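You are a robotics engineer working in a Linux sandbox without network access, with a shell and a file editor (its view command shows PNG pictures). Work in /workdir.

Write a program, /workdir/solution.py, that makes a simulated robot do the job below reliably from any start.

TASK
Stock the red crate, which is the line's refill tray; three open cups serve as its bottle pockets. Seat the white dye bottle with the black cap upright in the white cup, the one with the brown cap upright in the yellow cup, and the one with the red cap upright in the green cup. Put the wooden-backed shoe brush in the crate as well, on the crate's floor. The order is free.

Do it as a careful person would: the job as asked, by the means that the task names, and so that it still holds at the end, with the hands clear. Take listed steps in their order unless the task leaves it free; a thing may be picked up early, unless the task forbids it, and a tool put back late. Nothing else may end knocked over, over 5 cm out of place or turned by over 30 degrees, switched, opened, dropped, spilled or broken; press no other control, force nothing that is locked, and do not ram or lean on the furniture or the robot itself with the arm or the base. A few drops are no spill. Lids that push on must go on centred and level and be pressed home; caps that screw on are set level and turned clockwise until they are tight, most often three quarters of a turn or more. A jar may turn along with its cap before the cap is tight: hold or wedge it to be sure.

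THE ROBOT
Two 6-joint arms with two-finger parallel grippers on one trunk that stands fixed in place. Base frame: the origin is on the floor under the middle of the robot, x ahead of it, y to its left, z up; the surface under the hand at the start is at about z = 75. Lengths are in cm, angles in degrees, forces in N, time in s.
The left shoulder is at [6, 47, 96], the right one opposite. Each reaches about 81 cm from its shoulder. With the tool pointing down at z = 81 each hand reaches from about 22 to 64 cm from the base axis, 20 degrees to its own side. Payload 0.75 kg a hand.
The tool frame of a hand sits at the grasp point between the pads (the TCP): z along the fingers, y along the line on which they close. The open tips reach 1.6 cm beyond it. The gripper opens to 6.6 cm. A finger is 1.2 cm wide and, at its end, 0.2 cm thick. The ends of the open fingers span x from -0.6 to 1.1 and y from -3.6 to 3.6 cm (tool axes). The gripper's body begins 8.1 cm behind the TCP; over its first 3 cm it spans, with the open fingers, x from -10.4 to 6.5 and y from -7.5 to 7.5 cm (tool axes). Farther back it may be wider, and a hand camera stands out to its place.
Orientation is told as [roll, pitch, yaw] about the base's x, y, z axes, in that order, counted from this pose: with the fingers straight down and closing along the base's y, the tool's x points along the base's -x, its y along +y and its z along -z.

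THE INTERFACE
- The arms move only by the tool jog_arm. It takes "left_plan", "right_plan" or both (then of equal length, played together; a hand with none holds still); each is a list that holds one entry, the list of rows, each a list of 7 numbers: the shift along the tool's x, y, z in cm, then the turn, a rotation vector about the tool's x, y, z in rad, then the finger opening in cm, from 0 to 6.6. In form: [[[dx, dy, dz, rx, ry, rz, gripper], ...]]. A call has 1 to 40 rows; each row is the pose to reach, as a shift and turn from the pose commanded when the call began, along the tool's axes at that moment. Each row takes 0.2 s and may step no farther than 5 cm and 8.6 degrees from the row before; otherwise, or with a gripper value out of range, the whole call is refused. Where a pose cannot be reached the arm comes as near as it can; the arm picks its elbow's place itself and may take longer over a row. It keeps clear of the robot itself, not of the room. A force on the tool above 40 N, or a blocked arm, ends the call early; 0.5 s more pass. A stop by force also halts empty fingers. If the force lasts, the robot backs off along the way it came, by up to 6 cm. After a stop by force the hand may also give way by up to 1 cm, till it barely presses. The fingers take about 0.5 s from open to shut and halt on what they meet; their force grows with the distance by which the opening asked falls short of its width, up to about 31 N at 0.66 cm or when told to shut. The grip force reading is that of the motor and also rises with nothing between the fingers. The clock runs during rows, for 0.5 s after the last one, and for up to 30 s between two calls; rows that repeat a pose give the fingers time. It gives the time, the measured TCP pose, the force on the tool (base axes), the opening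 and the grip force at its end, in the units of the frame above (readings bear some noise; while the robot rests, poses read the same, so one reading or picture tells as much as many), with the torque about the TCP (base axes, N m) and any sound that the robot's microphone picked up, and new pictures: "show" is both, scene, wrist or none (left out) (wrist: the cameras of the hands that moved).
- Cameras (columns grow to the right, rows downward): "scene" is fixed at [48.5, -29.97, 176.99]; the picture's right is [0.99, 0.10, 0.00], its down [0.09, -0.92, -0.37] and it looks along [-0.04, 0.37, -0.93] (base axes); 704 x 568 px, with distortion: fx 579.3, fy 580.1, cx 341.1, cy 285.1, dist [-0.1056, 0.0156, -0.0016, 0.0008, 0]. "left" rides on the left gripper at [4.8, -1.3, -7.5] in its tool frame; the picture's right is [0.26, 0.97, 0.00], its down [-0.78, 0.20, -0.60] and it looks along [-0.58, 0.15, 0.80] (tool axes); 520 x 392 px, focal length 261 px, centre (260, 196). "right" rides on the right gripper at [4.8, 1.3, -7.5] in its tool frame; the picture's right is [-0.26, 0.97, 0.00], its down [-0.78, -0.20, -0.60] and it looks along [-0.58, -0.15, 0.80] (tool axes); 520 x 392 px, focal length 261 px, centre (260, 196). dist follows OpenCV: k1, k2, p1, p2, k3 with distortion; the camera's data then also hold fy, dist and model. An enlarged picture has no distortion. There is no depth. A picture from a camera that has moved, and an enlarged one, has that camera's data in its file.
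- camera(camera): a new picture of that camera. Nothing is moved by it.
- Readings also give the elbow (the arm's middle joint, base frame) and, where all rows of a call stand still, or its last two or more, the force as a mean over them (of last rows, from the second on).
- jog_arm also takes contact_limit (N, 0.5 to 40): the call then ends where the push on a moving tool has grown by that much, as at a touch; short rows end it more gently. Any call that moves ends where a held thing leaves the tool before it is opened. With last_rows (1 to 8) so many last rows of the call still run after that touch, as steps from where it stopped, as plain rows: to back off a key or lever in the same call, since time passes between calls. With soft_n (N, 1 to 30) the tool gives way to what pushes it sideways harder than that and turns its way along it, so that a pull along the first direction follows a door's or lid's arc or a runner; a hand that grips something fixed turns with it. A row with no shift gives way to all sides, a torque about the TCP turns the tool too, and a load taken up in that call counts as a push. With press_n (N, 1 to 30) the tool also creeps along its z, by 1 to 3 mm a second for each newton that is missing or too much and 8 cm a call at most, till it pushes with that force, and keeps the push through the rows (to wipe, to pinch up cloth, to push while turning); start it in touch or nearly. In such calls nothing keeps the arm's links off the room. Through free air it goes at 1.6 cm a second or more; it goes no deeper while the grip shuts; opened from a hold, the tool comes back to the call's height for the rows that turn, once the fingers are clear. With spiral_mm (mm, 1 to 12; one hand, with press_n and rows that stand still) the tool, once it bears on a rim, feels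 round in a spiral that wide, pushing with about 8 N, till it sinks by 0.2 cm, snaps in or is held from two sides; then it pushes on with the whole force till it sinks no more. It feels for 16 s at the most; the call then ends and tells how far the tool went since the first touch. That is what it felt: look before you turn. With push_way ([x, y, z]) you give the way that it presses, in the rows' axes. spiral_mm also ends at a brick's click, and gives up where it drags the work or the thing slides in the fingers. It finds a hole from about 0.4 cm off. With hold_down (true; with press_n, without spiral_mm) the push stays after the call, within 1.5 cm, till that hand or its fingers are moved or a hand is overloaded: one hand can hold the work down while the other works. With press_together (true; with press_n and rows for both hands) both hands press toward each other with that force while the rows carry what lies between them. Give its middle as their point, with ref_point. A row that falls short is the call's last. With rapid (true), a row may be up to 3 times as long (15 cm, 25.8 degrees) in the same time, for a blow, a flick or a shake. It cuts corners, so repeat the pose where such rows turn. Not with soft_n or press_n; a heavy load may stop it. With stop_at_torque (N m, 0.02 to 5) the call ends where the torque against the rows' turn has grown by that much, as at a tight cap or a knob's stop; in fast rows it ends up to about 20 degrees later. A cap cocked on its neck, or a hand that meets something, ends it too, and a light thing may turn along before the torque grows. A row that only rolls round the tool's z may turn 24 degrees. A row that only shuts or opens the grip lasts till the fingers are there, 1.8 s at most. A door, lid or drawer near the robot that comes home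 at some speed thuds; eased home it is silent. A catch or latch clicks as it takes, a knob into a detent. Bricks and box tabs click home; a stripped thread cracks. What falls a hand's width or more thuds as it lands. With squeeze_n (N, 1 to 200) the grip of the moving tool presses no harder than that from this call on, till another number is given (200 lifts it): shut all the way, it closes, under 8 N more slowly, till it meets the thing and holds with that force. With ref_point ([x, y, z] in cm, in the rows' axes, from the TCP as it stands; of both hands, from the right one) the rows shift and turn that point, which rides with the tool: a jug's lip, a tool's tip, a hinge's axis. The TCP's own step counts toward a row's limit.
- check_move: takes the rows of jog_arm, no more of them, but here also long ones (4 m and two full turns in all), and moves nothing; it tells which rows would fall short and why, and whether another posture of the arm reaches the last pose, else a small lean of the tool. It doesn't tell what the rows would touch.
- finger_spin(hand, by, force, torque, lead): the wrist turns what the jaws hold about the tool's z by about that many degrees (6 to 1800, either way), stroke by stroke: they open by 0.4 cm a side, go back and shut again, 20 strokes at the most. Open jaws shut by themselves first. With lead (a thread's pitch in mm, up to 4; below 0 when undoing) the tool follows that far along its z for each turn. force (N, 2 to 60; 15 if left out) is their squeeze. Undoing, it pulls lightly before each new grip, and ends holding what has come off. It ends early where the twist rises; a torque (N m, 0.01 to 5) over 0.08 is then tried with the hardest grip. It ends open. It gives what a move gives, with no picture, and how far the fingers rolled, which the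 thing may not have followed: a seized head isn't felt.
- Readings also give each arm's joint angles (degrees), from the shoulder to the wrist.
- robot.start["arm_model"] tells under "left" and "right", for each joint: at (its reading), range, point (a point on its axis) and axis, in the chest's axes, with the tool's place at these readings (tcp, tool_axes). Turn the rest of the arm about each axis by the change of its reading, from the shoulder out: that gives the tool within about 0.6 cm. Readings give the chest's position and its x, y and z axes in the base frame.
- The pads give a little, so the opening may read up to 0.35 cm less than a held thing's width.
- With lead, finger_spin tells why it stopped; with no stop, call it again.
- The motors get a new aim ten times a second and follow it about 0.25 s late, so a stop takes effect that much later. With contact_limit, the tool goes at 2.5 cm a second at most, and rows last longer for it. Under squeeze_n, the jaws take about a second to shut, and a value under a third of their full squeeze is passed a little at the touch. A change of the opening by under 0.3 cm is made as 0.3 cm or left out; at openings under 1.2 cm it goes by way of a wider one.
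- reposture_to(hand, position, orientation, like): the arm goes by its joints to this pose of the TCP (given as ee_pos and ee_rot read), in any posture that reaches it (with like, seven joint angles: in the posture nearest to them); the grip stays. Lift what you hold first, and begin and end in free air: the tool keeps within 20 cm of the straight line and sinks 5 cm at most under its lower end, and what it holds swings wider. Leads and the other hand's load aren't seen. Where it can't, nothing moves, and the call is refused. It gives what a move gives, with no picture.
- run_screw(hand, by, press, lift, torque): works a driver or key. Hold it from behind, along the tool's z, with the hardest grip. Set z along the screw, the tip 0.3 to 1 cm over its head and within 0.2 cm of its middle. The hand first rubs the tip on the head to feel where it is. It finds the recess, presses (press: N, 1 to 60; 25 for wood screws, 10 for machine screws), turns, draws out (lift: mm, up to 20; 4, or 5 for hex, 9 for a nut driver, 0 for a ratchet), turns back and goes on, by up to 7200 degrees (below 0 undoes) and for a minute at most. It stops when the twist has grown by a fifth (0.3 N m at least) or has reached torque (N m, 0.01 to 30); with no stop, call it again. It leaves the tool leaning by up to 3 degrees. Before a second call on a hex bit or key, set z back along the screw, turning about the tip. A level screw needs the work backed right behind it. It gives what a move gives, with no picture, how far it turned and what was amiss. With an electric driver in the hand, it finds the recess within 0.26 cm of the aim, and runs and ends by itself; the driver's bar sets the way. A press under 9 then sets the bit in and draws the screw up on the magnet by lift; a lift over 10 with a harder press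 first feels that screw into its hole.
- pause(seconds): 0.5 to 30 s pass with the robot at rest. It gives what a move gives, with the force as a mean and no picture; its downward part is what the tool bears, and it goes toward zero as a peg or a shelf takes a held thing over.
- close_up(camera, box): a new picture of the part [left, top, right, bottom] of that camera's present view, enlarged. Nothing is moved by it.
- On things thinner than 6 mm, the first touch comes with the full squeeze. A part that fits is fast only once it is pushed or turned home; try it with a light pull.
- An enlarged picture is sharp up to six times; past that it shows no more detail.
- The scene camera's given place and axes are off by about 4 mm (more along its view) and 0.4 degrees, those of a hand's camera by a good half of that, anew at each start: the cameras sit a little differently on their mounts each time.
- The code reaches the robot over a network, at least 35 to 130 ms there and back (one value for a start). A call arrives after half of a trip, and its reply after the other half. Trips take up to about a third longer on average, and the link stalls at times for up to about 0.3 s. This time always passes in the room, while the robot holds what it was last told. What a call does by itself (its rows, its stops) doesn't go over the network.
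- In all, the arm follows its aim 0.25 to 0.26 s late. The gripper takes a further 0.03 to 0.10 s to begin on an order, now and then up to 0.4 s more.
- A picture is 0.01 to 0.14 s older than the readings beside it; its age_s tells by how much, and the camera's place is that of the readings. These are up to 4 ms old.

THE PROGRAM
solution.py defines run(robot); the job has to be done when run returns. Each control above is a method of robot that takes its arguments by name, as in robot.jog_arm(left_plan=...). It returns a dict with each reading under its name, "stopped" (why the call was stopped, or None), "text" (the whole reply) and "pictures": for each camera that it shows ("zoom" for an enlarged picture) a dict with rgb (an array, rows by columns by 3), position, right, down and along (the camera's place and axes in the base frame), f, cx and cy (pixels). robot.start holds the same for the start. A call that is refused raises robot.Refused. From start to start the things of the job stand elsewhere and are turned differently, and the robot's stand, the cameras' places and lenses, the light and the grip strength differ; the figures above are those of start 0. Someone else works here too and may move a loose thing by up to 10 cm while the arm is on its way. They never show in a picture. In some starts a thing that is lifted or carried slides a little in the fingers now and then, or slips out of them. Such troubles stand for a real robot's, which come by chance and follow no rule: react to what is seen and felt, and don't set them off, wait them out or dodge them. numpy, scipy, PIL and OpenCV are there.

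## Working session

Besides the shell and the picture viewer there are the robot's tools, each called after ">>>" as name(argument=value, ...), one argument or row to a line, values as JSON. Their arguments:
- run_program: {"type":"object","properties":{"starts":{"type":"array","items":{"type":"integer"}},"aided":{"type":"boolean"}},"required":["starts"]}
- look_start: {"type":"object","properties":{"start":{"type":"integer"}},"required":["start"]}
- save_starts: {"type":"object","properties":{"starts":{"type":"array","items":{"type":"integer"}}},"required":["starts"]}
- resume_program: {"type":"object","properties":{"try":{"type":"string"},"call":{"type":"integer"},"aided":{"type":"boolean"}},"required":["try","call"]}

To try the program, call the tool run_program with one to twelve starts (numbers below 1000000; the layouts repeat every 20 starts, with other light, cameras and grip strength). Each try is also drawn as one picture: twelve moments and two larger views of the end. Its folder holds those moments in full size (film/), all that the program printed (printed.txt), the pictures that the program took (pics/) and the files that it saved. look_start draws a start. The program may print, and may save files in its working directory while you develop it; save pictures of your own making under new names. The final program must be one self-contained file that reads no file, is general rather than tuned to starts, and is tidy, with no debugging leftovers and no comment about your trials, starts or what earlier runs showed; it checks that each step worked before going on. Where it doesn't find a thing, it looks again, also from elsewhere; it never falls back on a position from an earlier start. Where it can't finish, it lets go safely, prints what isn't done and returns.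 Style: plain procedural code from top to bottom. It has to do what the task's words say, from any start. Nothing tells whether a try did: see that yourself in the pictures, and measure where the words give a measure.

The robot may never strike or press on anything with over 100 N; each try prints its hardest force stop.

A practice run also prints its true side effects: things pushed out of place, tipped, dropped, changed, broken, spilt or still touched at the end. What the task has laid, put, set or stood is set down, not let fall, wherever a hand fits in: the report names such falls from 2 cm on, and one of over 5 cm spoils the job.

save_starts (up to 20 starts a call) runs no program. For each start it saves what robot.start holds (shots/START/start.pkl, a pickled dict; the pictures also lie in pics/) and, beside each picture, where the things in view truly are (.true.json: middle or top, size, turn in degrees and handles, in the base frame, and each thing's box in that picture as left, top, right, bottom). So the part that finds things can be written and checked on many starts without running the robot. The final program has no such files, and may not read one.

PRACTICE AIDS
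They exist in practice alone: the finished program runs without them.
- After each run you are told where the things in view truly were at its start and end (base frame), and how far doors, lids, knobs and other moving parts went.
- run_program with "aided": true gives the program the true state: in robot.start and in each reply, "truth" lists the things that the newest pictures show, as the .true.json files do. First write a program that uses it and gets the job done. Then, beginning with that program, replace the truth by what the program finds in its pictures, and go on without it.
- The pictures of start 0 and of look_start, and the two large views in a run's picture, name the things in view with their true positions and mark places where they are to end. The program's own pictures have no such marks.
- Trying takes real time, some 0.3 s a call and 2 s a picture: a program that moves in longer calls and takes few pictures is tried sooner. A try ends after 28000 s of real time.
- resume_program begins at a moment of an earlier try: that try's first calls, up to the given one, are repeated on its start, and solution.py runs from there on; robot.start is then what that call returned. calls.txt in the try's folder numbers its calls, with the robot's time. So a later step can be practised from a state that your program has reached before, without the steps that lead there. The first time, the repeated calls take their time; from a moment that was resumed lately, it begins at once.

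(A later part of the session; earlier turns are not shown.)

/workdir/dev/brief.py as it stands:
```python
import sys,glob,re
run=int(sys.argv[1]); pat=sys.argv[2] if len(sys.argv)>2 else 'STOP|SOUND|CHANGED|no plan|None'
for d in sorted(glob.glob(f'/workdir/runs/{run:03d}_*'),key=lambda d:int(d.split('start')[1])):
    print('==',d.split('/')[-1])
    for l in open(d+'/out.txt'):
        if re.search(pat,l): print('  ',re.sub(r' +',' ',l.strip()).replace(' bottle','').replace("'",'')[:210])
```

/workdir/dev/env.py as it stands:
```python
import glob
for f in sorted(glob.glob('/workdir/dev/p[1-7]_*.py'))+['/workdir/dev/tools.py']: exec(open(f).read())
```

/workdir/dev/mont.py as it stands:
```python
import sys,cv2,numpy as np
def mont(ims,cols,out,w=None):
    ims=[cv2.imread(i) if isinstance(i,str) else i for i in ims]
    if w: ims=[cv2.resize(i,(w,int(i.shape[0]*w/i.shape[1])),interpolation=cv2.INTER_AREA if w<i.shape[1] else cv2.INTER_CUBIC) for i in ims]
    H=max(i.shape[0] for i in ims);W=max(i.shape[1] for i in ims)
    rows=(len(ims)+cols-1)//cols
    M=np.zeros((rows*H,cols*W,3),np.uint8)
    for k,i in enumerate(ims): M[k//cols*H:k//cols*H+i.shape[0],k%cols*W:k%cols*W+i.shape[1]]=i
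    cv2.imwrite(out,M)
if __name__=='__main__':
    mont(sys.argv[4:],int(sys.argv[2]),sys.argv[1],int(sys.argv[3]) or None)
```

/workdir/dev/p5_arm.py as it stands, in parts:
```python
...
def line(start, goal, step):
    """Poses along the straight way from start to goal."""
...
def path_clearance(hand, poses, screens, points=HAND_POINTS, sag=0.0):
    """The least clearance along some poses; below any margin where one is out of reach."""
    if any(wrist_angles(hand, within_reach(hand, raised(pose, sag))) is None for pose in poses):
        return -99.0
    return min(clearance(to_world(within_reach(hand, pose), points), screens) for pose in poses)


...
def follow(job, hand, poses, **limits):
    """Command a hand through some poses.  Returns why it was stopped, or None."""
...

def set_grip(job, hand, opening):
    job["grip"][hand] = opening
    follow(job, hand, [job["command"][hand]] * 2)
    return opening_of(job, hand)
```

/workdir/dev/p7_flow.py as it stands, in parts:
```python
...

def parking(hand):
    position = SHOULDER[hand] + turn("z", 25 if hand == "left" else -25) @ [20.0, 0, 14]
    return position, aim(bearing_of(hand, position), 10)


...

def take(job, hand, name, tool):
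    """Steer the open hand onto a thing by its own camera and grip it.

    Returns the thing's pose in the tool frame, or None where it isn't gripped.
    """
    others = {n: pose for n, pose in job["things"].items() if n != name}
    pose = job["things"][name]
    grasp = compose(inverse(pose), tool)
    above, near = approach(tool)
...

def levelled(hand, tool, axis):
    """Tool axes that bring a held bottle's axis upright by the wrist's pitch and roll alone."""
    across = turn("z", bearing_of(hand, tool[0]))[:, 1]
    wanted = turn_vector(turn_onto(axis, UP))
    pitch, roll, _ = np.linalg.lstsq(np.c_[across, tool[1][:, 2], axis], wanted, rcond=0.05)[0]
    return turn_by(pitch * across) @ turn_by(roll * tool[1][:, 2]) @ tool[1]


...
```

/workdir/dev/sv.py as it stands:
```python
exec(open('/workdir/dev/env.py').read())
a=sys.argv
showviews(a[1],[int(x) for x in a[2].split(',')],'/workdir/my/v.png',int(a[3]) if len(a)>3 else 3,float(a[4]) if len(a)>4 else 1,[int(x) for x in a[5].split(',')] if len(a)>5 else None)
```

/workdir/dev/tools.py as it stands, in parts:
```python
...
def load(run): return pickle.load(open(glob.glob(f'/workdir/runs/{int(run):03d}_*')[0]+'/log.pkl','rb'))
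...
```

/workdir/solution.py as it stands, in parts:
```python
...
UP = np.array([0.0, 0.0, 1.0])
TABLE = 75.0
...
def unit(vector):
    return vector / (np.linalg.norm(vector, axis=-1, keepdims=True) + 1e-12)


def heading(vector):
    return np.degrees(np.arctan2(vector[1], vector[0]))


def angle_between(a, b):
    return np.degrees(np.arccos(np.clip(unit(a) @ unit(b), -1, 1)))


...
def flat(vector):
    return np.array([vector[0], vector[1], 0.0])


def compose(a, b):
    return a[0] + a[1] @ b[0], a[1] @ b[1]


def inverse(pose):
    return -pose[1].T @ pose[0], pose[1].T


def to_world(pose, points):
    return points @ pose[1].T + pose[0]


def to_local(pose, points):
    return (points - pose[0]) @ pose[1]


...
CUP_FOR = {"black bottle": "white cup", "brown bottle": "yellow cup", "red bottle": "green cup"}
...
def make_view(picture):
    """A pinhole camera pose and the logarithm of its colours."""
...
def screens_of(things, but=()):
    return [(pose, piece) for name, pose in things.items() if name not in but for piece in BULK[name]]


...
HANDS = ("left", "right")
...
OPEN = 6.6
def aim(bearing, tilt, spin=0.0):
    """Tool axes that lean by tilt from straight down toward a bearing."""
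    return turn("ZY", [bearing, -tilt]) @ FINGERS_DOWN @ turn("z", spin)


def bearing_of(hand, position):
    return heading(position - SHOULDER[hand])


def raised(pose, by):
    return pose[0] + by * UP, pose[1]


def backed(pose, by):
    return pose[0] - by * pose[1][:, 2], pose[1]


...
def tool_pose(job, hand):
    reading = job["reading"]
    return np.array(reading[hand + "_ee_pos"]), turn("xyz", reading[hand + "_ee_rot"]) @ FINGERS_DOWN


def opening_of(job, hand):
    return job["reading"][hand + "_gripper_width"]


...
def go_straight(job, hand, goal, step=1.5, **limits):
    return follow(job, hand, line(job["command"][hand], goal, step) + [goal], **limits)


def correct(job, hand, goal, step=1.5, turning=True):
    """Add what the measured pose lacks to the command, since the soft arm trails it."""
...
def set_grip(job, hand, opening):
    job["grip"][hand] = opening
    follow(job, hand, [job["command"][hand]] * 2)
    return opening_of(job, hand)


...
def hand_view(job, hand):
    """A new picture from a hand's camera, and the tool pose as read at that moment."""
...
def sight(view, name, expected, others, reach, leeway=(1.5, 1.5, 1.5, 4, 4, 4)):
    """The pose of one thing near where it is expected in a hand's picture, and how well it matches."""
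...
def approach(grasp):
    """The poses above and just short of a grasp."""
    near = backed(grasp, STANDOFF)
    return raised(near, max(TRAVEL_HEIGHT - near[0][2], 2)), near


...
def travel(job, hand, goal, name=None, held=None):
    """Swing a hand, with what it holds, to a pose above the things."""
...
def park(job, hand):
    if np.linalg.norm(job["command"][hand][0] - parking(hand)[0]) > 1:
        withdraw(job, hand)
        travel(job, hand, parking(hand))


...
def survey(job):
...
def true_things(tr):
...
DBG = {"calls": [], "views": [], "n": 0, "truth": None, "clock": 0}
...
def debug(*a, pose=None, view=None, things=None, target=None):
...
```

```bash
cd /workdir; python3 dev/brief.py 10 'plan|STOP|SOUND|lifted|width|CHANGED|None|register' | cut -c1-150;  python3 dev/brief.py 10 ' put ' | sed 's/{.*} error//' | head -48 | cut -c1-130
```

```text
== 010_start0
   7 12s plan brush -2.15 right [ 26.34 56.35 78.6 0. 0. -26.34] [49. -3. 75.4] 90
   9 21s register {crate: 0.73, white cup: 0.86, yellow cup: 0.89, green cup: 1.0} v0
   19 33s width 5.13
   21 36s lifted brush match 0.94 w 5.13 slid [-0.06 0.09 -0.1 ] | off [ 0.22 0.04 -0.15] ax [0.6 1.8] v5
   39 68s CHANGED brush [ 60. -22. 75.] [49.1 -3.3 75.4] tilt 0.00011459665254114654
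   39 68s plan black 0.0 left [-21.8 42.61 89.97 -30. 0. 0. ] [60. 16. 75.8] 0
   41 73s register {crate: 0.96, white cup: 0.91, yellow cup: 0.78, green cup: 0.94} v12
   51 84s width 2.64
   53 87s lifted black match 0.94 w 2.64 slid [0.01 0.22 0.02] | off [ 0.26 1.04 -0.48] ax [4.3 1.6] v17
   67 110s CHANGED black [46. 31. 75.] [60.2 16.2 75.8] tilt 0.00011459665254114654
   67 110s plan brown 2.23 left [-16.8 54.69 89.82 -45. 0. 0. ] [60. 5. 75.8] 0
   69 116s register {crate: 0.94, white cup: 0.81, yellow cup: 0.84, green cup: 0.95} v22
   77 125s width 2.64
   79 128s lifted brown match 0.98 w 2.64 slid [ 0.13 0.14 -0.02] | off [ 0.08 0.82 -0.36] ax [5.1 1.9] v26
   93 154s CHANGED brown [59. 31. 75.] [60.2 5.5 75.8] tilt 0.00011459665254114654
   93 154s plan red 1.5 right [ 35.1 44.55 89.82 -45. 0. 0. ] [60. -6. 75.8] 0
   95 159s register {crate: 0.0, white cup: 1.0, yellow cup: 0.76, green cup: 0.98} v31
   105 170s width 2.61
   106 173s STOP stopped in row 8 (right hand): the held thing left the tool; the commanded pose is now the measured one
   110 184s plan red 1.5 right [ 35.36 44.08 89.82 -45. 0. 0. ] [60. -6. 75.8] 0
   112 189s register {crate: 0.0, white cup: 0.0, yellow cup: 0.69, green cup: 0.94} v36
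   114 192s register {crate: 0.87, white cup: 0.98, yellow cup: 0.68, green cup: 1.0} v37
   122 203s width 2.61
   124 206s lifted red match 1.0 w 2.61 slid [ 0.02 0.07 -0.02] | off [-0.57 -0.51 -0.19] ax [-2. 3.6] v41
   142 233s CHANGED red [ 42.5 -21.1 75. ] [60.2 -5.8 75.8] tilt 0.00011459665254114654
== 010_start7
   7 13s plan brush -3.2 right [ 17.02 51.24 78.6 0. 0. -17.02] [ 44. -11. 75.4] -90
   9 27s register {crate: 0.78, white cup: 1.0, yellow cup: 0.84, green cup: 1.0} v0
   19 50s CHANGED brush [ 55. -32. 75.] [ 62.3 -26.3 75. ] tilt 0.00011459665254114654
   19 50s no plan brush
   20 50s plan black 0.5 left [-36.61 43.06 89.93 -35. 0. 0. ] [55. 6. 75.8] 0
   22 57s register {crate: 0.0, white cup: 0.99, yellow cup: 1.0, green cup: 0.0} v3
   24 61s register {crate: 0.95, white cup: 1.0, yellow cup: 0.76, green cup: 1.0} v4
   34 73s width 2.68
   36 76s lifted black match 0.87 w 2.64 slid [ 0.14 0.18 -0.04] | off [ 0.37 1.15 -0.19] ax [ 5. -0.1] v9
   54 103s CHANGED black [41. 21. 75.] [55.6 6.1 75.8] tilt 0.00011459665254114654
   54 103s plan brown 4.44 left [-28.44 53.81 89.69 -55. 0. 0. ] [55. -5. 75.8] 0
   56 108s register {crate: 0.85, white cup: 0.87, yellow cup: 0.79, green cup: 0.93} v16
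   64 120s width 2.71
   65 123s STOP stopped in row 11 (left hand): the held thing left the tool; the commanded pose is now the measured one
   65 123s SOUND heard thud
   69 133s CHANGED brown [54. 21. 75.] [50.44 23.39 77.8 ] tilt 89.99999999991002
   70 133s plan red 0.0 right [ 26.57 35.3 89.97 -30. 0. 0. ] [ 55. -16. 75.8] 0
   72 139s register {crate: 0.85, white cup: 0.88, yellow cup: 0.72, green cup: 1.0} v20
   82 150s width 2.66
   84 154s lifted red match 0.96 w 2.66 slid [-0.04 -0.48 0. ] | off [-0.75 -0.48 -0.62] ax [0. 5.2] v25
   100 180s CHANGED red [ 38. -31. 75.] [ 55. -15.6 75.8] tilt 0.00011459665254114654
   100 180s no plan brush
   101 180s no plan brush
== 010_start13
   7 12s plan brush -0.76 right [ 38.5 56.22 78.6 -9.44 -7.44 -37.89] [43. 7. 75.4] 90
   9 21s register {crate: 0.73, white cup: 0.66, yellow cup: 0.79, green cup: 0.84} v0
   17 32s width 5.12
   19 35s lifted brush match 0.78 w 5.12 slid [ 0.17 -0. -0.11] | off [0.56 0.22 0.34] ax [-2.8 -1.6] v4
   35 66s CHANGED brush [ 55. -12. 75.] [42.7 6.7 75.4] tilt 0.00011459665254114654
   35 66s plan black 0.0 left [ -9.73 35.04 89.97 -30. 0. 0. ] [55. 25.9 75.8] 0
   37 72s register {crate: 0.91, white cup: 0.84, yellow cup: 0.95, green cup: 0.94} v10
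   45 80s width 2.6
   47 84s lifted black match 0.98 w 2.6 slid [ 0.04 -0.21 -0.01] | off [-0.41 -0.18 -0.05] ax [-0.5 0.9] v14
   63 109s CHANGED black [41. 41. 75.] [55.7 25.8 75.8] tilt 0.00011459665254114654
   63 109s plan brown 0.43 left [ -7.13 47.9 89.97 -30. 0. 0. ] [54.9 14.9 75.8] 0
   65 115s register {crate: 0.79, white cup: 0.84, yellow cup: 0.87, green cup: 0.75} v20
   75 125s width 2.63
   77 128s lifted brown match 0.97 w 2.63 slid [ 0.02 0.07 -0. ] | off [-0.36 -0.13 0.06] ax [-0.9 1. ] v25
   93 156s CHANGED brown [54. 41. 75.] [55.4 15.1 75.8] tilt 0.00011459665254114654
   93 156s plan red 1.68 left [-61.11 65.63 89.88 -40. 0. 0. ] [54.9 3.9 75.8] 0
   95 162s register {crate: 0.86, white cup: 0.74, yellow cup: 0.78, green cup: 0.75} v31
   95 162s travel left [35.53 -6.53 99. ] None
   98 170s plan red 1.68 left [-61.11 65.63 89.88 -40. 0. 0. ] [54.9 3.9 75.8] 0
   100 176s register {crate: 0.87, white cup: 0.67, yellow cup: 0.75, green cup: 0.73} v32
   100 176s travel left [35.53 -6.53 99. ] None
   103 184s plan red 1.68 left [-61.11 65.63 89.88 -40. 0. 0. ] [54.9 3.9 75.8] 0
   105 190s register {crate: 0.86, white cup: 0.65, yellow cup: 0.74, green cup: 0.79} v33
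   105 190s travel left [35.53 -6.53 99. ] None
   108 198s plan red 1.68 left [-61.11 65.63 89.88 -40. 0. 0. ] [54.9 3.9 75.8] 0
   110 204s register {crate: 0.86, white cup: 0.7, yellow cup: 0.66, green cup: 0.78} v34
   110 204s travel left [35.53 -6.53 99. ] None
   113 212s plan red 1.68 left [-61.11 65.63 89.88 -40. 0. 0. ] [54.9 3.9 75.8] 0
   115 218s register {crate: 0.87, white cup: 0.68, yellow cup: 0.71, green cup: 0.86} v35
   115 218s travel left [35.53 -6.53 99. ] None
== 010_start0
   23 42s put brush  [ -0.21 -0.44 -13.73] askew 5.8 F [-2.3, -2.7, -1.8] | off [0.01 0.44 0.23] ax [ 1.5 -5.5] v6
   25 44s put brush  [ -0.06 -0.47 -13.23] askew 4.2 F [0.6, 1.1, 3.5] | off [-0.14 0.47 0.23] ax [ 2.7 -3.3] v7
   27 45s put brush  [ -0.1 -0. -11.51] askew 3.1 F [-22.4, -20.1, -4.5] | off [-0.1 0.4 0.21] ax [ 1.8 -2.5] v8
   29 47s put brush  [-0.24 -0.12 -7.97] askew 3.4 F [3.9, 3.3, 5.0] | off [-0.16 0.42 0.17] ax [ 2. -2.8] v9
   31 49s put brush  [-0.05 -0.04 -1.83] askew 3.3 F [3.1, 3.3, 4.4] | off [-0.15 0.54 0.13] ax [ 2. -2.7] v10
   33 50s put brush  [-0.19 -0.22 -0.17] askew 4.0 F [11.3, 8.8, 14.1] | off [-0.11 0.52 0.07] ax [ 2.4 -3.2] v11
   55 90s put black  [ 0.66 0.71 -15.39] askew 8.4 F [-25.2, 14.8, -13.9] | off [-0.01 0.02 0.17] ax [0.7 1.1] v18
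   57 92s put black  [ -0.14 0.23 -11.46] askew 1.6 F [5.0, -1.7, 5.4] | off [-0.03 -0.23 0.16] ax [0.1 0.3] v19
   59 94s put black  [ 0.22 0.13 -6.68] askew 1.5 F [3.9, -2.9, 4.7] | off [-0.17 -0.32 0.27] ax [0. 0.4] v20
   61 96s put black  [-0.43 0.41 -0.24] askew 3.0 F [9.3, -5.9, 8.7] | off [ 0.31 -0.59 0.24] ax [-1.5 -2.6] v21
   81 134s put brown  [ 0.79 0.65 -15.47] askew 6.5 F [-25.0, 19.6, -12.6] | off [ 0.06 -0.43 0.35] ax [-0.5 0. ] v27
   83 136s put brown  [ -0.2 0.25 -11.42] askew 0.8 F [4.1, -3.4, 4.6] | off [-0.06 -0.33 0.42] ax [0.2 0.3] v28
   85 138s put brown  [ 0.2 0.11 -6.27] askew 0.7 F [6.8, -4.7, 3.4] | off [-0.07 -0.63 0.47] ax [-0.6 -0.2] v29
   87 140s put brown  [-0.12 0.35 -0.52] askew 1.6 F [-2.4, 1.8, 6.0] | off [ 0.1 -0.88 0.52] ax [-1.2 -1.1] v30
   126 209s put red  [ -0.42 0.11 -15.1 ] askew 2.7 F [-22.0, -17.7, -9.9] | off [ 0.02 -0.4 0.09] ax [-0.4 0.3] v42
   128 212s put red  [ -0.32 -0.31 -10.31] askew 1.5 F [2.4, 1.3, 3.3] | off [ 0. -0.35 0.11] ax [-0.3 -0.5] v43
   130 213s put red  [ 0.42 -0.09 -8.9 ] askew 0.3 F [-18.6, -14.1, -5.0] | off [-0.12 -0.24 0.2 ] ax [-0.1 -0.5] v44
   132 214s put red  [ 0.04 -0.19 -8.84] askew 0.4 F [-1.7, -1.2, 2.1] | off [-0.25 -0.13 0.34] ax [ 0.1 -0.4] v45
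   134 216s put red  [-0.03 -0.11 -5.81] askew 0.5 F [2.1, 2.6, 3.8] | off [-0.28 -0.08 0.21] ax [ 0.2 -0.4] v46
   136 218s put red  [-0.31 -0.18 -0.2 ] askew 1.4 F [1.1, 2.1, 8.2] | off [-0.11 -0.01 0.2 ] ax [ 0.7 -1.2] v47
== 010_start7
   38 79s put black  [ 0.36 0.58 -14.85] askew 6.9 F [-23.9, 20.3, -14.2] | off [-0.12 -0.16 -0.16] ax [0.2 1.1] v10
   40 81s put black  [ 0.01 0.45 -11.49] askew 2.1 F [6.0, -4.1, 4.7] | off [-0.05 -0.22 -0.11] ax [ 0.1 -0.3] v11
   42 82s put black  [ 0.44 0.02 -9.86] askew 0.5 F [-24.5, 19.8, -11.2] | off [-0.27 -0.21 -0.14] ax [0.3 0.1] v12
   44 84s put black  [ 0.13 -0.22 -9.5 ] askew 1.1 F [-22.1, 18.1, -8.2] | off [-0.27 -0.29 -0.1 ] ax [-0.1 -0. ] v13
   46 85s put black  [-0.26 0.29 -7.29] askew 0.8 F [5.4, -5.4, 5.1] | off [-0.33 -0.38 -0.11] ax [-0.1 -0.6] v14
   48 88s put black  [-0.24 0.19 0.14] askew 1.2 F [5.6, -4.5, 7.7] | off [-0.22 -0.47 -0.13] ax [-0.4 -1. ] v15
   86 157s put red  [ -0.33 -0.25 -15.79] askew 3.7 F [-16.9, -12.5, -10.6] | off [ 0.29 -0.18 -0.23] ax [1.3 1.3] v26
   88 159s put red  [ -0.29 -0.34 -10.49] askew 3.0 F [1.9, 1.5, 4.4] | off [ 0.12 -0.23 -0.01] ax [-0.5 -0.1] v27
   90 161s put red  [ 0.13 -0.21 -9.54] askew 1.2 F [1.1, 1.0, 3.3] | off [ 0.11 -0.07 0.04] ax [-0.4 -0.5] v28
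   92 163s put red  [ 0.18 -0.16 -5.6 ] askew 1.0 F [2.0, 2.5, 3.3] | off [-0.05 -0.04 0.1 ] ax [-0.4 -0.2] v29
   94 165s put red  [-0.38 -0.46 -0.06] askew 1.3 F [3.3, 3.4, 9.6] | off [0.24 0.17 0.06] ax [ 0.1 -1. ] v30
== 010_start13
   21 42s put brush  [ -0.53 0.26 -14.72] askew 4.5 F [-4.3, -5.5, -0.4] | off [ 0.43 0.44 -0.18] ax [ 4.2 -1.5] v5
   23 43s put brush  [ -0.07 -0.16 -11.82] askew 2.6 F [-22.3, -28.2, -6.8] | off [ 0.37 0.46 -0.28] ax [ 2.2 -1.3] v6
   25 45s put brush  [ 0.02 -0.14 -7.44] askew 2.5 F [10.3, 11.9, 3.8] | off [ 0.28 0.44 -0.36] ax [ 2.1 -1.3] v7
   27 47s put brush  [-0.01 -0.21 -2.48] askew 3.0 F [1.0, 0.1, 4.3] | off [ 0.21 0.51 -0.32] ax [ 2.6 -1.5] v8
   29 49s put brush  [-0. -0.36 0.1 ] askew 3.5 F [6.3, 8.8, 8.7] | off [ 0.2 0.56 -0.4 ] ax [ 3. -1.7] v9
   49 87s put black  [ 0.27 -0.04 -14.88] askew 0.9 F [-8.0, 4.2, -3.5] | off [-0.25 0.01 0.18] ax [-0.5 -0.4] v15
   51 89s put black  [ -0.32 0.41 -11.39] askew 1.2 F [3.0, -2.7, 4.4] | off [-0.26 -0.24 0.18] ax [-1.2 -0.3] v16
   53 90s put black  [ 0.09 -0. -10.36] askew 0.9 F [-2.2, 1.8, 0.2] | off [-0.16 -0.24 0.26] ax [-0.5 -1.1] v17
   55 92s put black  [ 0.06 0.09 -6.78] askew 0.7 F [2.4, -1.8, 4.4] | off [-0.2 -0.21 0.28] ax [-0.5 -1. ] v18
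   57 95s put black  [-0.69 0.44 -0.15] askew 1.6 F [4.0, -2.4, 11.2] | off [ 0.17 -0.15 0.16] ax [-0.1 -2.2] v19
   79 134s put brown  [ 0.31 -0.19 -14.65] askew 0.9 F [-18.4, 12.6, -10.7] | off [-0.03 -0.46 0.05] ax [-1.3 0.1] v26
   81 136s put brown  [ -0.38 0.62 -11.51] askew 1.1 F [2.6, -2.2, 4.0] | off [-0.07 -0.55 0.11] ax [-1.2 -0.1] v27
   83 137s put brown  [ 0.1 0.18 -10.45] askew 0.5 F [4.6, -2.9, 5.1] | off [-0.23 -0.63 0.14] ax [-0.7 -0.2] v28
   85 139s put brown  [ 0.14 0.13 -6.68] askew 0.2 F [3.3, -3.3, 5.0] | off [-0.18 -0.69 0.18] ax [-0.8 -0.2] v29
```

```bash
cd /workdir; cat > dev/e6.py <<'E'

def run(robot):
    start = robot.start
    job = {"robot": robot, "reading": start, "grip": dict.fromkeys(HANDS, OPEN), "things": {}}
    views = {hand: make_view(start["pictures"][hand]) for hand in HANDS}
    job["command"] = {hand: tool_pose(job, hand) for hand in HANDS}
    job["mount"] = {hand: compose(inverse(tool_pose(job, hand)), views[hand]["pose"]) for hand in HANDS}
    job["zoomed"] = True
    for hand in HANDS: park(job, hand)
    G = np.array([0, 0, 8.5]); yoff = 0
    for hand, name, tilt in (("right", "red bottle", 55), ("left", "black bottle", 50)):
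        survey(job)
        pose = job["things"][name]
        axes = aim(bearing_of(hand, pose[0]), tilt)
        above, near = approach(backed((pose[0] + G, axes), 3))
        if not travel(job, hand, above): continue
        go_straight(job, hand, near, 2.5)
        for k in range(6):
            for look, back in enumerate((7.0, 4.0, 0, 0)):
                view, now = hand_view(job, hand)
                pose, match = sight(view, name, pose, {}, 60)
                if match < 0.5 or look == 3: break
                correct(job, hand, backed((to_world(pose, G), axes), back), turning=False)
            if match < 0.5: debug("lost", name); break
            width = set_grip(job, hand, 0.0)
            view, now2 = hand_view(job, hand); p2, m2 = sight(view, name, pose, {}, 20)
            c0 = job["command"][hand]
            st = go_straight(job, hand, raised(c0, 16), 1.5)
            if st: debug("w", width, "LOST at", tool_pose(job, hand)[0][2] - now2[0][2]); set_grip(job, hand, OPEN); break
            go_straight(job, hand, backed(job["command"][hand], -3), 0.3); go_straight(job, hand, backed(job["command"][hand], 3), 0.3)
            view, now3 = hand_view(job, hand); p3, m3 = sight(view, name, compose(now3, compose(inverse(now2), p2)), {}, 60)
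            debug("up", name, width, opening_of(job, hand), round(m3, 2), to_local(now2, to_world(p2, G)), "slid", to_local(now3, to_world(p3, G)) - to_local(now2, to_world(p2, G)), "rot", np.degrees(np.cross(now2[1].T @ p2[1][:, 2], now3[1].T @ p3[1][:, 2])), pose=(name, p3), view=view)
            go_straight(job, hand, raised(c0, 0), 1.2)
            set_grip(job, hand, OPEN)
            go_straight(job, hand, backed(raised(c0, 1.5), 9), 1.5)
        park(job, hand)
E
cd dev; cat p1_* p2_* p3_* p5_* p6_* p7_* p8_* e6.py p9_* > ../solution.py
```

```text
(no output)
```

>>> run_program(
  starts=[0,7,16],
  aided=true,
)

```text
start 0: the program ran to its end; ended at 304 s after 204 calls; force stops 0; side effects: dye red tipped; picture: runs/011_start0/film.png
truly, at the start (base frame, cm): black dye bottle middle [46.0, 31.0, 82.4], turned -90.0 degrees; mix cup top [60.0, 16.0, 75.8], turned -90.0 degrees; brown dye bottle middle [59.0, 31.0, 82.4], turned -90.0 degrees; mixed cup top [60.0, 5.0, 75.8], turned -90.0 degrees; red dye bottle middle [43.0, -21.0, 82.4], turned -90.0 degrees; dirty cup top [60.0, -6.0, 75.8], turned -90.0 degrees; shoe brush middle [60.0, -22.0, 76.9], turned 0.0 degrees; reject crate middle [54.0, 5.0, 80.0], turned -90.0 degrees; red dye bottle cap middle [43.0, -21.0, 89.2], turned -90.0 degrees; black dye bottle cap middle [46.0, 31.0, 89.2], turned -90.0 degrees; used glue cup middle [60.0, -6.0, 79.4], turned -90.0 degrees; batch cup middle [60.0, 5.0, 79.9], turned -90.0 degrees; brown dye bottle cap middle [59.0, 31.0, 89.2], turned -90.0 degrees
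truly, at the end (base frame, cm): black dye bottle middle [48.4, 31.1, 82.4], turned -86.0 degrees; mix cup top [60.0, 16.1, 75.8], turned -90.0 degrees; brown dye bottle middle [59.0, 31.0, 82.4], turned -90.0 degrees; mixed cup top [60.0, 5.1, 75.8], turned -90.0 degrees; red dye bottle middle [53.4, -16.9, 77.8], turned -78.0 degrees; dirty cup top [60.0, -5.9, 75.8], turned -90.0 degrees; shoe brush middle [60.7, -22.8, 76.9], turned 5.0 degrees; reject crate middle [54.0, 5.3, 80.0], turned -90.0 degrees; outsole middle [50.4, -48.0, 78.6], turned -86.0 degrees; black dye bottle cap middle [48.4, 31.1, 89.2], turned -86.0 degrees; outsole middle [50.4, -47.0, 77.3], turned -90.0 degrees

start 7: the program ran to its end; ended at 85 s after 51 calls; force stops 0; side effects: none; picture: runs/011_start7/film.png
truly, at the start (base frame, cm): black dye bottle middle [41.0, 21.0, 82.4], turned -90.0 degrees; mix cup top [55.0, 6.0, 75.8], turned -90.0 degrees; brown dye bottle middle [54.0, 21.0, 82.4], turned -90.0 degrees; mixed cup top [55.0, -5.0, 75.8], turned -90.0 degrees; red dye bottle middle [38.0, -31.0, 82.4], turned -90.0 degrees; dirty cup top [55.0, -16.0, 75.8], turned -90.0 degrees; shoe brush middle [55.0, -32.0, 76.9], turned 0.0 degrees; reject crate middle [49.0, -5.0, 80.0], turned -90.0 degrees; black dye bottle cap middle [41.0, 21.0, 89.2], turned -90.0 degrees; red dye bottle cap middle [38.0, -31.0, 89.2], turned -90.0 degrees; brown dye bottle cap middle [54.0, 21.0, 89.2], turned -90.0 degrees; mixing cup middle [55.0, 6.0, 79.9], turned -90.0 degrees; batch cup middle [55.0, -5.0, 79.9], turned -90.0 degrees; used glue cup middle [55.0, -16.0, 79.4], turned -90.0 degrees
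truly, at the end (base frame, cm): black dye bottle middle [40.2, 19.4, 82.4], turned -93.0 degrees; mix cup top [55.0, 6.0, 75.8], turned -90.0 degrees; brown dye bottle middle [54.0, 21.0, 82.4], turned -90.0 degrees; mixed cup top [55.0, -5.0, 75.8], turned -90.0 degrees; red dye bottle middle [38.0, -31.0, 82.4], turned -90.0 degrees; dirty cup top [55.0, -16.0, 75.8], turned -90.0 degrees; shoe brush middle [55.0, -32.0, 76.9], turned 0.0 degrees; reject crate middle [49.0, -5.0, 80.0], turned -90.0 degrees; red dye bottle cap middle [38.0, -31.0, 89.2], turned -90.0 degrees; outsole middle [45.4, -58.0, 78.6], turned -86.0 degrees; outsole middle [45.4, -57.0, 77.3], turned -90.0 degrees; pattern board middle [51.0, -61.0, 75.8], turned -88.0 degrees; black dye bottle cap middle [40.2, 19.4, 89.2], turned -93.0 degrees

start 16: the program ran to its end; ended at 300 s after 204 calls; force stops 0; side effects: none; picture: runs/011_start16/film.png
truly, at the start (base frame, cm): black dye bottle middle [46.0, 36.0, 82.4], turned -90.0 degrees; mix cup top [60.0, 21.0, 75.8], turned -90.0 degrees; brown dye bottle middle [59.0, 36.0, 82.4], turned -90.0 degrees; mixed cup top [60.0, 10.0, 75.8], turned -90.0 degrees; red dye bottle middle [43.0, -16.0, 82.4], turned -90.0 degrees; dirty cup top [60.0, -1.0, 75.8], turned -90.0 degrees; shoe brush middle [60.0, -17.0, 76.9], turned 0.0 degrees; reject crate middle [54.0, 10.0, 80.0], turned -90.0 degrees; red dye bottle cap middle [43.0, -16.0, 89.2], turned -90.0 degrees; black dye bottle cap middle [46.0, 36.0, 89.2], turned -90.0 degrees; used glue cup middle [60.0, -1.0, 79.4], turned -90.0 degrees; batch cup middle [60.0, 10.0, 79.9], turned -90.0 degrees; brown dye bottle cap middle [59.0, 36.0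, 89.2], turned -90.0 degrees; mixing cup middle [60.0, 21.0, 79.9], turned -90.0 degrees
truly, at the end (base frame, cm): black dye bottle middle [47.9, 35.9, 82.4], turned -88.0 degrees; mix cup top [60.0, 21.0, 75.8], turned -90.0 degrees; brown dye bottle middle [59.0, 36.0, 82.4], turned -90.0 degrees; mixed cup top [60.0, 10.0, 75.8], turned -90.0 degrees; red dye bottle middle [44.3, -14.0, 82.4], turned -89.0 degrees; dirty cup top [60.0, -1.0, 75.8], turned -90.0 degrees; shoe brush middle [60.0, -17.0, 76.9], turned 0.0 degrees; reject crate middle [54.0, 10.0, 80.0], turned -90.0 degrees; black dye bottle cap middle [47.9, 35.9, 89.2], turned -88.0 degrees; outsole middle [50.3, -43.0, 78.6], turned -86.0 degrees; outsole middle [50.3, -42.0, 77.3], turned -90.0 degrees; brown dye bottle cap middle [59.0, 36.0, 89.2], turned -90.0 degrees
```

```bash
cd /workdir; python3 dev/brief.py 11 'up|STOP|SOUND|LOST|lost|None' | sed 's/ | off.*//'
```

```text
== 011_start0
   18 34s up red 5.34 5.34 0.72 [-0.13 0.22 0.2 ] slid [ 0.04 0.01 -0. ] rot [ 0.04 -0.64 -0.08]
   34 56s up red 5.31 5.31 0.76 [-0.07 0.22 0.15] slid [ 0.27 -0.02 0.17] rot [-0.45 -0.85 0.65]
   50 78s up red 5.31 5.31 0.73 [-0.04 0.2 0.2 ] slid [ 0.02 0. -0.01] rot [-0.03 -1.14 0.01]
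   66 101s up red 5.31 5.31 0.73 [-0.06 0.21 0.14] slid [ 0.01 0. -0. ] rot [ 0. -0.46 -0.01]
   82 124s up red 5.31 5.31 0.71 [-0.06 0.21 0.15] slid [ 0.01 0. -0. ] rot [-0.02 -0.55 0.01]
   98 146s up red 5.31 5.31 0.75 [0.04 0.2 0.14] slid [0.02 0. 0. ] rot [ 0.01 -0.79 -0.03]
   99 148s STOP stopped in row 5 (right hand): the held thing left the tool; the commanded pose is now the measured one
   99 148s SOUND heard thud, thud
   119 180s up black 5.31 5.31 0.69 [-0.15 0.2 0.2 ] slid [ 0.02 0. -0.01] rot [ 0.06 -0.52 -0.02]
   135 202s up black 5.28 5.28 0.68 [-0.18 0.21 0.13] slid [ 0.02 0. -0.01] rot [ 0.08 -0.8 -0.02]
   151 223s up black 5.34 5.34 0.69 [-0.46 0.2 0.05] slid [0.2 0.02 0.16] rot [ 0.09 -0.51 -0.06]
   167 246s up black 5.25 5.25 0.7 [-0.22 0.2 -0.09] slid [0.22 0.02 0.16] rot [ 0.1 -0.62 -0.06]
   183 268s up black 5.28 5.28 0.55 [-0.14 0.21 0.13] slid [0.23 0.02 0.16] rot [ 0.09 -0.86 -0.02]
   199 290s up black 5.28 5.28 0.66 [-0.23 0.19 0.02] slid [-0. 0.01 -0.02] rot [ 0.19 -0.64 -0.17]
== 011_start7
   3 13s travel right [ 30.67 -34.66 99. ] None
   19 36s up black 5.37 5.32 0.25 [-0.08 0.11 0.29] slid [-0.88 -0.56 -0.62] rot [ 1.46 -1.6 -1.63]
   35 59s up black 5.36 5.36 0.57 [0.01 0.13 0.22] slid [-0.01 -0. 0. ] rot [ 0.06 -0.81 -0.01]
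   48 76s STOP stopped in row 8 (left hand): the held thing left the tool; the commanded pose is now the measured one
   48 76s w 5.36 LOST at 8.410990222451488
== 011_start16
   18 33s up red 5.4 5.39 0.75 [0.16 0.14 0.09] slid [ 0.01 0. -0.01] rot [ 0.09 -0.9 -0.07]
   34 55s up red 5.38 5.37 0.73 [ 0.27 0.14 -0. ] slid [ 0.01 -0. -0.01] rot [ 0.12 -1.42 -0.08]
   50 77s up red 5.38 5.38 0.76 [ 0.4 0.14 -0.13] slid [ 0.01 -0. -0.01] rot [ 0.09 -1.3 -0.04]
   66 99s up red 5.4 5.4 0.74 [0.28 0.15 0.19] slid [-0.02 -0.01 0. ] rot [ 0.01 -0.77 0.03]
   82 120s up red 5.38 5.38 0.74 [ 0.14 0.14 -0.03] slid [ 0. -0. -0.01] rot [ 0.07 -0.84 -0.05]
   98 141s up red 5.38 5.38 0.75 [0.48 0.15 0.12] slid [-0.01 -0.01 0. ] rot [-0.02 -0.61 0.05]
   119 176s up black 5.36 5.36 0.73 [0.12 0.17 0.2 ] slid [-0. 0. -0.] rot [ 0.07 -0.21 -0.08]
   135 198s up black 5.35 5.35 0.76 [0.07 0.17 0.17] slid [ 0.02 -0.01 -0.01] rot [ 0.02 -0.55 -0.01]
   151 220s up black 5.33 5.33 0.58 [0.19 0.18 0.13] slid [ 0.01 -0. -0.01] rot [ 0.03 -0.38 -0.03]
   153 224s SOUND heard thud
   167 240s up black 5.35 5.35 0.76 [-0.03 0.18 0.21] slid [ 0.01 -0. -0.01] rot [-0. -0.22 0. ]
   183 263s up black 5.35 5.35 0.77 [-0.04 0.18 0.25] slid [ 0.01 -0. -0.01] rot [ 0. -0.61 0. ]
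   199 286s up black 5.35 5.35 0.76 [0.09 0.18 0.01] slid [-0. -0. -0.01] rot [ 0.06 -0.32 -0.06]
```

```bash
cd /workdir; grep -n "brown" runs/010_start7/out.txt | cut -c1-170; sed -i 's/def load(run): .*/def load(run):\n    r,_,s=str(run).partition("\/")\n    return pickle.load(open(glob.glob(f"\/workdir\/runs\/{int(r):03d}_start{s or chr(42)}")[0]+"\/log.pkl","rb"))/' dev/tools.py; python3 dev/sv.py 10/7 17,18,19; sed -n 60,68p runs/010_start7/calls.txt | cut -c1-200; python3 - <<'E'
exec(open('/workdir/dev/env.py').read())
D=load('10/7')
for i in (63,64,65,66): print(i,D['calls'][i][2]['text'][:700].replace('\n',' | '),'\n')
E
```

```text
35:54 103s plan brown bottle 4.44 left [-28.44  53.81  89.69 -55.     0.     0.  ] [55.  -5.  75.8] 0
39:59 114s take brown bottle 3.0 match 0.83 error [ 3.65 -0.26  9.17] | off [-0.36  0.02  0.02] ax [1.1 0. ] v17
40:61 116s take brown bottle 0.2 match 1.0 error [-0.8  -0.51  3.8 ] | off [-0.37  0.09 -0.37] ax [4.6 1.3] v18
41:63 118s take brown bottle 0 match 1.0 error [0.1  0.06 0.13] | off [-0.51  0.21 -0.3 ] ax [4.8 2.2] v19
47:69 133s CHANGED brown bottle [54. 21. 75.] [50.44 23.39 77.8 ] tilt 89.99999999991002
60 116.2 s jog_arm
61 116.4 s camera
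62 117.9 s jog_arm
63 118.0 s camera
64 119.5 s jog_arm
65 122.8 s jog_arm
66 124.2 s jog_arm
67 128.8 s jog_arm
68 133.1 s jog_arm
63 taken 

64 clock: 119.5 | left_ee_pos: [53.29, 20.23, 89.5] | left_ee_rot: [-0.1, -54.8, -29.3] | left_contact_force: [-11.6, 5.6, 3.3] | left_mean force: [-11.93, 6.46, 2.11] | left_wrist_torque: [0.08, -0.18, 0.09] | left_gripper_width: 2.71 | left_grip_force: 27.8 | left_joint angles: [29.5, 21.2, 0.0, 112.7, 0.5, -8.7, -0.5] | left_elbow: [20.29, 38.9, 121.81] | right_ee_pos: [43.32, -17.55, 102.74] | right_ee_rot: [3.9, -34.3, 46.4] | right_contact_force: [-5.1, -3.7, 0.3] | right_mean force: [-5.57, -4.34, 0.13] | right_wrist_torque: [-0.14, 0.08, 0.0] | right_gripper_width: 6.6 | right_grip_force: 0.0 | right_joint angles: [33.7, 2.8, 0.0, 99.6, 15.4, 45.7, -21.6] | right_elbow: [12.21, -42.9, 125.69] | left joints allow a turn abou 

65 clock: 122.8 | left_ee_pos: [53.3, 20.12, 102.8] | left_ee_rot: [-1.0, -52.9, -28.5] | left_contact_force: [-0.5, -2.0, -0.1] | left_wrist_torque: [0.12, 0.05, -0.01] | left_gripper_width: 0.0 | left_grip_force: 22.3 | left_joint angles: [29.6, 8.2, 0.0, 101.2, 0.6, 17.7, 0.0] | left_elbow: [14.9, 42.0, 124.8] | right_ee_pos: [43.33, -17.53, 102.74] | right_ee_rot: [3.9, -34.4, 46.4] | right_contact_force: [-3.9, -2.8, -3.1] | right_wrist_torque: [0.14, -0.13, -0.05] | right_gripper_width: 6.6 | right_grip_force: 0.1 | right_joint angles: [33.7, 2.9, 0.0, 99.6, 15.4, 45.7, -21.6] | right_elbow: [12.21, -42.9, 125.69] | left joints allow a turn about the tool's z of: [170.0, -170.0] | chest position: [0.01, 0.01, 96.01] | chest a 

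66 clock: 124.2 | left_ee_pos: [53.32, 20.16, 102.8] | left_ee_rot: [-0.9, -52.9, -28.6] | left_contact_force: [1.2, -0.6, 0.6] | left_mean force: [0.3, -0.9, 0.59] | left_wrist_torque: [0.09, -0.03, -0.04] | left_gripper_width: 6.57 | left_grip_force: 0.1 | left_joint angles: [29.5, 8.2, 0.0, 101.2, 0.4, 17.7, 0.1] | left_elbow: [14.9, 42.0, 124.8] | right_ee_pos: [43.33, -17.52, 102.75] | right_ee_rot: [3.9, -34.4, 46.4] | right_contact_force: [-2.1, -2.8, -1.1] | right_mean force: [-3.23, -2.37, -1.89] | right_wrist_torque: [0.11, -0.11, -0.1] | right_gripper_width: 6.6 | right_grip_force: 0.0 | right_joint angles: [33.7, 2.9, 0.0, 99.6, 15.4, 45.7, -21.6] | right_elbow: [12.21, -42.9, 125.69] | left joints allow a turn about th 
```

View /workdir/my/v.png

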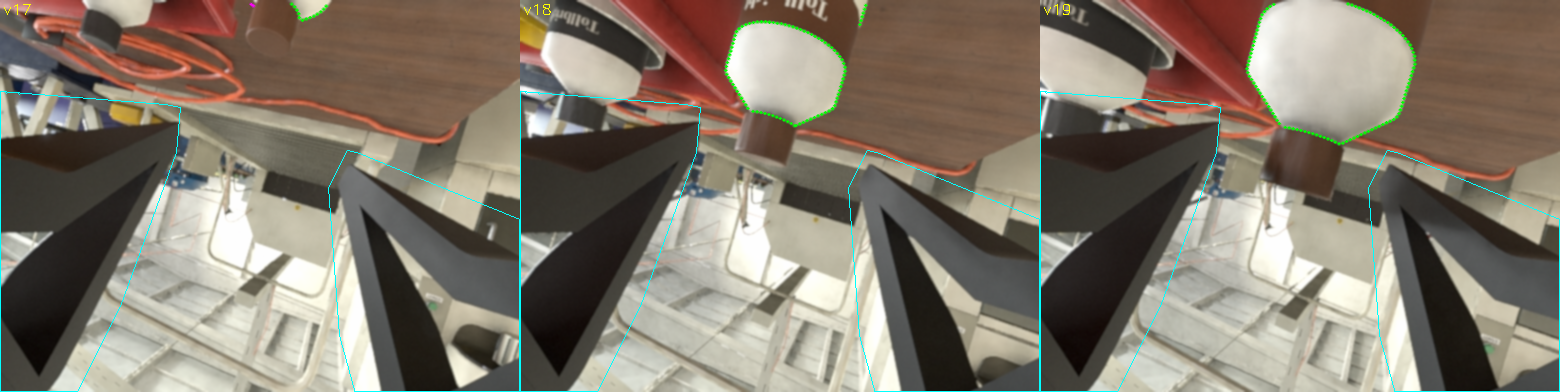

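```bash
cd /workdir; python3 - <<'E'
def sub(f,a,b):
    s=open(f).read(); assert s.count(a)==1,(f,a,s.count(a)); open(f,'w').write(s.replace(a,b))
f='dev/p7_flow.py'
s=open(f).read()
a=s.index('def take('); b=s.index('def levelled')
s=s[:a]+'''def take(job, hand, name, tool, width, squeeze=200):
    """Steer the open hand onto a thing by its own camera and grip it where it is so wide.

    Returns the thing's pose in the tool frame, or None where it isn't gripped.
    """
    others = {n: pose for n, pose in job["things"].items() if n != name}
    pose = job["things"][name]
    grasp = compose(inverse(pose), tool)
    above, near = approach(tool)
    if not travel(job, hand, above) or go_straight(job, hand, near, 2.5):
        return None
    for look, back in enumerate((3.0, 0.2, 0, 0, 0, 0, 0)):
        view, now = hand_view(job, hand)
        pose, match = sight(view, name, pose, others, 60 if look == 0 else 24)
        goal = compose(pose, grasp)
        error = to_local(now, goal[0])
        debug("take", name, back, "match", round(match, 2), "error", error, pose=(name, pose), view=view)
        if match < 0.4:
            return None
        if look > 1 and np.all(np.abs(error) < (0.22, 0.3, 0.28)):
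            break
        if stands(pose) and name in CUP_FOR:
            goal = goal[0], tool[1]
        if correct(job, hand, backed(goal, back), turning=look == 0 or (look == 1 and width > 3)):
            return None
    gripped = set_grip(job, hand, 0.0, squeeze)
    debug("width", gripped)
    if not width - 0.4 < gripped < width + 0.2:
        set_grip(job, hand, OPEN)
        return None
    return compose(inverse(now), pose)


'''+s[b:]
s=s.replace('''def parking(hand):''','''def stands(pose):
    return angle_between(pose[1][:, 2], UP) < 15


def parking(hand):''')
open(f,'w').write(s)
sub('dev/p5_arm.py','''def set_grip(job, hand, opening):
    job["grip"][hand] = opening
    follow(job, hand, [job["command"][hand]] * 2)''','''def set_grip(job, hand, opening, squeeze=200):
    job["grip"][hand] = opening
    follow(job, hand, [job["command"][hand]] * (2 if squeeze > 30 else 8), squeeze_n=squeeze)''')
E
cat > dev/e7.py <<'E'

def run(robot):
    start = robot.pause(seconds=0.5)
    job = {"robot": robot, "reading": start, "grip": dict.fromkeys(HANDS, OPEN), "things": {}}
    views = {hand: make_view(robot.camera(camera=hand)["pictures"][hand]) for hand in HANDS}
    DBG["calls"][0] = ("start", {}, {**start, "pictures": {h: DBG["calls"][2 + i][2]["pictures"][h] for i, h in enumerate(HANDS)}})
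    job["command"] = {hand: tool_pose(job, hand) for hand in HANDS}
    job["mount"] = {hand: compose(inverse(tool_pose(job, hand)), views[hand]["pose"]) for hand in HANDS}
    job["zoomed"] = True
    hand, name = "left", "brown bottle"
    for h, ahead, width, sq in ((14.15, 0.9, 2.75, 8), (10.7, 0.3, 5.6, 4), (14.15, 0.9, 2.75, 4), (10.7, 0.3, 5.6, 8), (14.15, 0.9, 2.75, 14), (10.7, 0.3, 5.6, 2.5)):
        for hd in HANDS: park(job, hd)
        survey(job)
        pose = job["things"][name]
        debug("lying", pose[0], pose[1][:, 2])
        if stands(pose): break
        plans = []
        for roll, phi, spin in itertools.product((0, -12, 12), (70, 80, 90), (0, 180)):
            tool = compose(pose, backed((h * UP, aim(heading(pose[1].T @ -UP) + roll, phi, spin)), ahead))
            gap = path_clearance(hand, line(*approach(tool), 4) + line(approach(tool)[1], tool, 2), screens_of(job["things"], but=[name]))
            plans.append((abs(roll) / 30 + abs(phi - 90) / 50 + spin / 500 - min(gap, 1), (roll, phi, spin, gap), tool))
        _, what, tool = min(plans, key=lambda p: p[0]); debug("plan", h, sq, what)
        held = take(job, hand, name, tool, width, sq)
        if held is None: continue
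        c0 = job["command"][hand]
        for k in range(1, 5):
            st = go_straight(job, hand, raised(c0, (h + 3) * k / 4), 0.8)
            view, now = hand_view(job, hand)
            T = true_things(DBG["truth"]).get(name)
            debug("pivot", k, "z", round(now[0][2], 1), "w", opening_of(job, hand), job["reading"][hand + "_grip_force"], T and ("tilt", round(angle_between(T[1][:, 2], UP)), to_local(now, T[0] + h * T[1][:, 2])), view=view, things={name: T or pose})
        set_grip(job, hand, 0.0)
        # lay it down again
        axis = unit(flat(pose[1][:, 2]))
        set_grip(job, hand, 0.0, sq)
        base = job["command"][hand][0] * [1, 1, 0] + [0, 0, TABLE + 2]
        pts = [(base + (h - 2.8) * (np.cos(a) * UP + np.sin(a) * axis) * 1.0 + 0.5 * UP, c0[1]) for a in np.radians([0, 25, 50, 70, 88])]
        for p in pts: go_straight(job, hand, p, 0.8)
        set_grip(job, hand, OPEN)
E
cd dev; cat p1_* p2_* p3_* p5_* p6_* p7_* p8_* e7.py p9_* > ../solution.py; tail -3 ../runs/010_start7/calls.txt
```

```text
99 179.5 s jog_arm
100 179.6 s camera
101 180.5 s camera
```

>>> resume_program(
  try="010_start7",
  call=101,
  aided=true,
)

```text
start 7: the program ran to its end; ended at 287 s after 60 calls; force stops 5, the hardest at 49 N; side effects: none; picture: runs/012_start7/film.png
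truly, at the start (base frame, cm): black dye bottle middle [41.0, 21.0, 82.4], turned -90.0 degrees; mix cup top [55.0, 6.0, 75.8], turned -90.0 degrees; brown dye bottle middle [54.0, 21.0, 82.4], turned -90.0 degrees; mixed cup top [55.0, -5.0, 75.8], turned -90.0 degrees; red dye bottle middle [38.0, -31.0, 82.4], turned -90.0 degrees; dirty cup top [55.0, -16.0, 75.8], turned -90.0 degrees; shoe brush middle [55.0, -32.0, 76.9], turned 0.0 degrees; reject crate middle [49.0, -5.0, 80.0], turned -90.0 degrees; black dye bottle cap middle [41.0, 21.0, 89.2], turned -90.0 degrees; red dye bottle cap middle [38.0, -31.0, 89.2], turned -90.0 degrees; brown dye bottle cap middle [54.0, 21.0, 89.2], turned -90.0 degrees; mixing cup middle [55.0, 6.0, 79.9], turned -90.0 degrees; batch cup middle [55.0, -5.0, 79.9], turned -90.0 degrees; used glue cup middle [55.0, -16.0, 79.4], turned -90.0 degrees
truly, at the end (base frame, cm): black dye bottle middle [55.6, 6.1, 83.2], turned -97.0 degrees; brown dye bottle middle [29.4, 15.5, 82.4], turned 22.0 degrees; mixed cup top [55.0, -5.0, 75.8], turned -90.0 degrees; red dye bottle middle [55.0, -15.6, 83.2], turned -82.0 degrees; shoe brush middle [62.3, -26.3, 76.9], turned 1.0 degrees; reject crate middle [49.0, -5.1, 80.0], turned -90.0 degrees; outsole middle [45.4, -58.0, 78.6], turned -86.0 degrees; outsole middle [45.4, -57.0, 77.3], turned -90.0 degrees; pattern board middle [51.0, -61.0, 75.8], turned -88.0 degrees
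```

```bash
cd /workdir; python3 dev/brief.py 12 'lying|plan|width|pivot|STOP|SOUND|None|take' | sed 's/ | off.* v/ v/'
```

```text
== 012_start7
   4 182s lying [50.44 23.39 77.8 ] [-0.95 -0.31 0. ]
   4 182s plan 14.15 8 (12, 90, 0, (0.26839111077033095))
   7 192s take brown 3.0 match 0.98 error [-0.06 0.06 7.17] v0
   9 194s take brown 0.2 match 0.98 error [-0.13 0.46 3.03] v1
   11 195s take brown 0 match 0.96 error [0.16 0.48 0.13] v2
   13 197s take brown 0 match 0.93 error [ 0.03 -0.17 -0.08] v3
   14 202s width 2.66
   16 204s pivot 1 z 81.1 w 2.67 7.3 (tilt, 79, array([ 0.18, -0.09, 0.71])) v4
   18 206s pivot 2 z 85.4 w 2.67 7.3 (tilt, 58, array([ 0.17, -0.04, 0.68])) v5
   20 208s pivot 3 z 89.5 w 2.67 7.0 (tilt, 25, array([ 0.26, -0.01, 0.61])) v6
   22 210s pivot 4 z 93.7 w 2.67 7.2 (tilt, 13, array([ 0.21, -0. , 0.74])) v7
   33 237s lying [39.74 19.39 77.8 ] [-0.95 -0.31 0. ]
   33 237s plan 10.7 4 (0, 90, 0, (1.3285347101001577))
   36 248s take brown 3.0 match 0.98 error [0.43 0.2 6.94] v8
   38 250s take brown 0.2 match 0.98 error [-0.36 0.09 3.12] v9
   40 251s take brown 0 match 0.95 error [-0.18 0.08 0.21] v10
   41 254s width 5.54
   43 256s pivot 1 z 79.9 w 5.54 3.5 (tilt, 80, array([-0.35, -0.18, 0.28])) v11
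   45 258s pivot 2 z 83.2 w 5.53 3.4 (tilt, 57, array([-0.19, -0.18, 0.13])) v12
   47 260s pivot 3 z 86.7 w 5.49 2.1 (tilt, 23, array([ 0.07, -0.1 , 0.82])) v13
   48 262s STOP stopped in row 6 (left hand): the held thing left the tool; the commanded pose is now the measured one
   49 262s pivot 4 z 90.4 w 3.86 0.1 (tilt, 0, array([-0.34, -0.43, 4.68])) v14
   52 268s STOP stopped in row 7 (left hand): the force on the tool passed its limit at 48 N (the readings are from after the
   53 270s STOP stopped in row 7 (left hand): the force on the tool passed its limit at 49 N (the readings are from after the
   54 272s STOP stopped in row 7 (left hand): the force on the tool passed its limit at 48 N (the readings are from after the
   55 273s STOP stopped in row 7 (left hand): the force on the tool passed its limit at 44 N (the readings are from after the
   56 275s STOP stopped in row 7 (left hand): the force on the tool passed its limit at 46 N (the readings are from after the
   60 287s lying [29.4 15.5 75. ] [0. 0. 1.]
```

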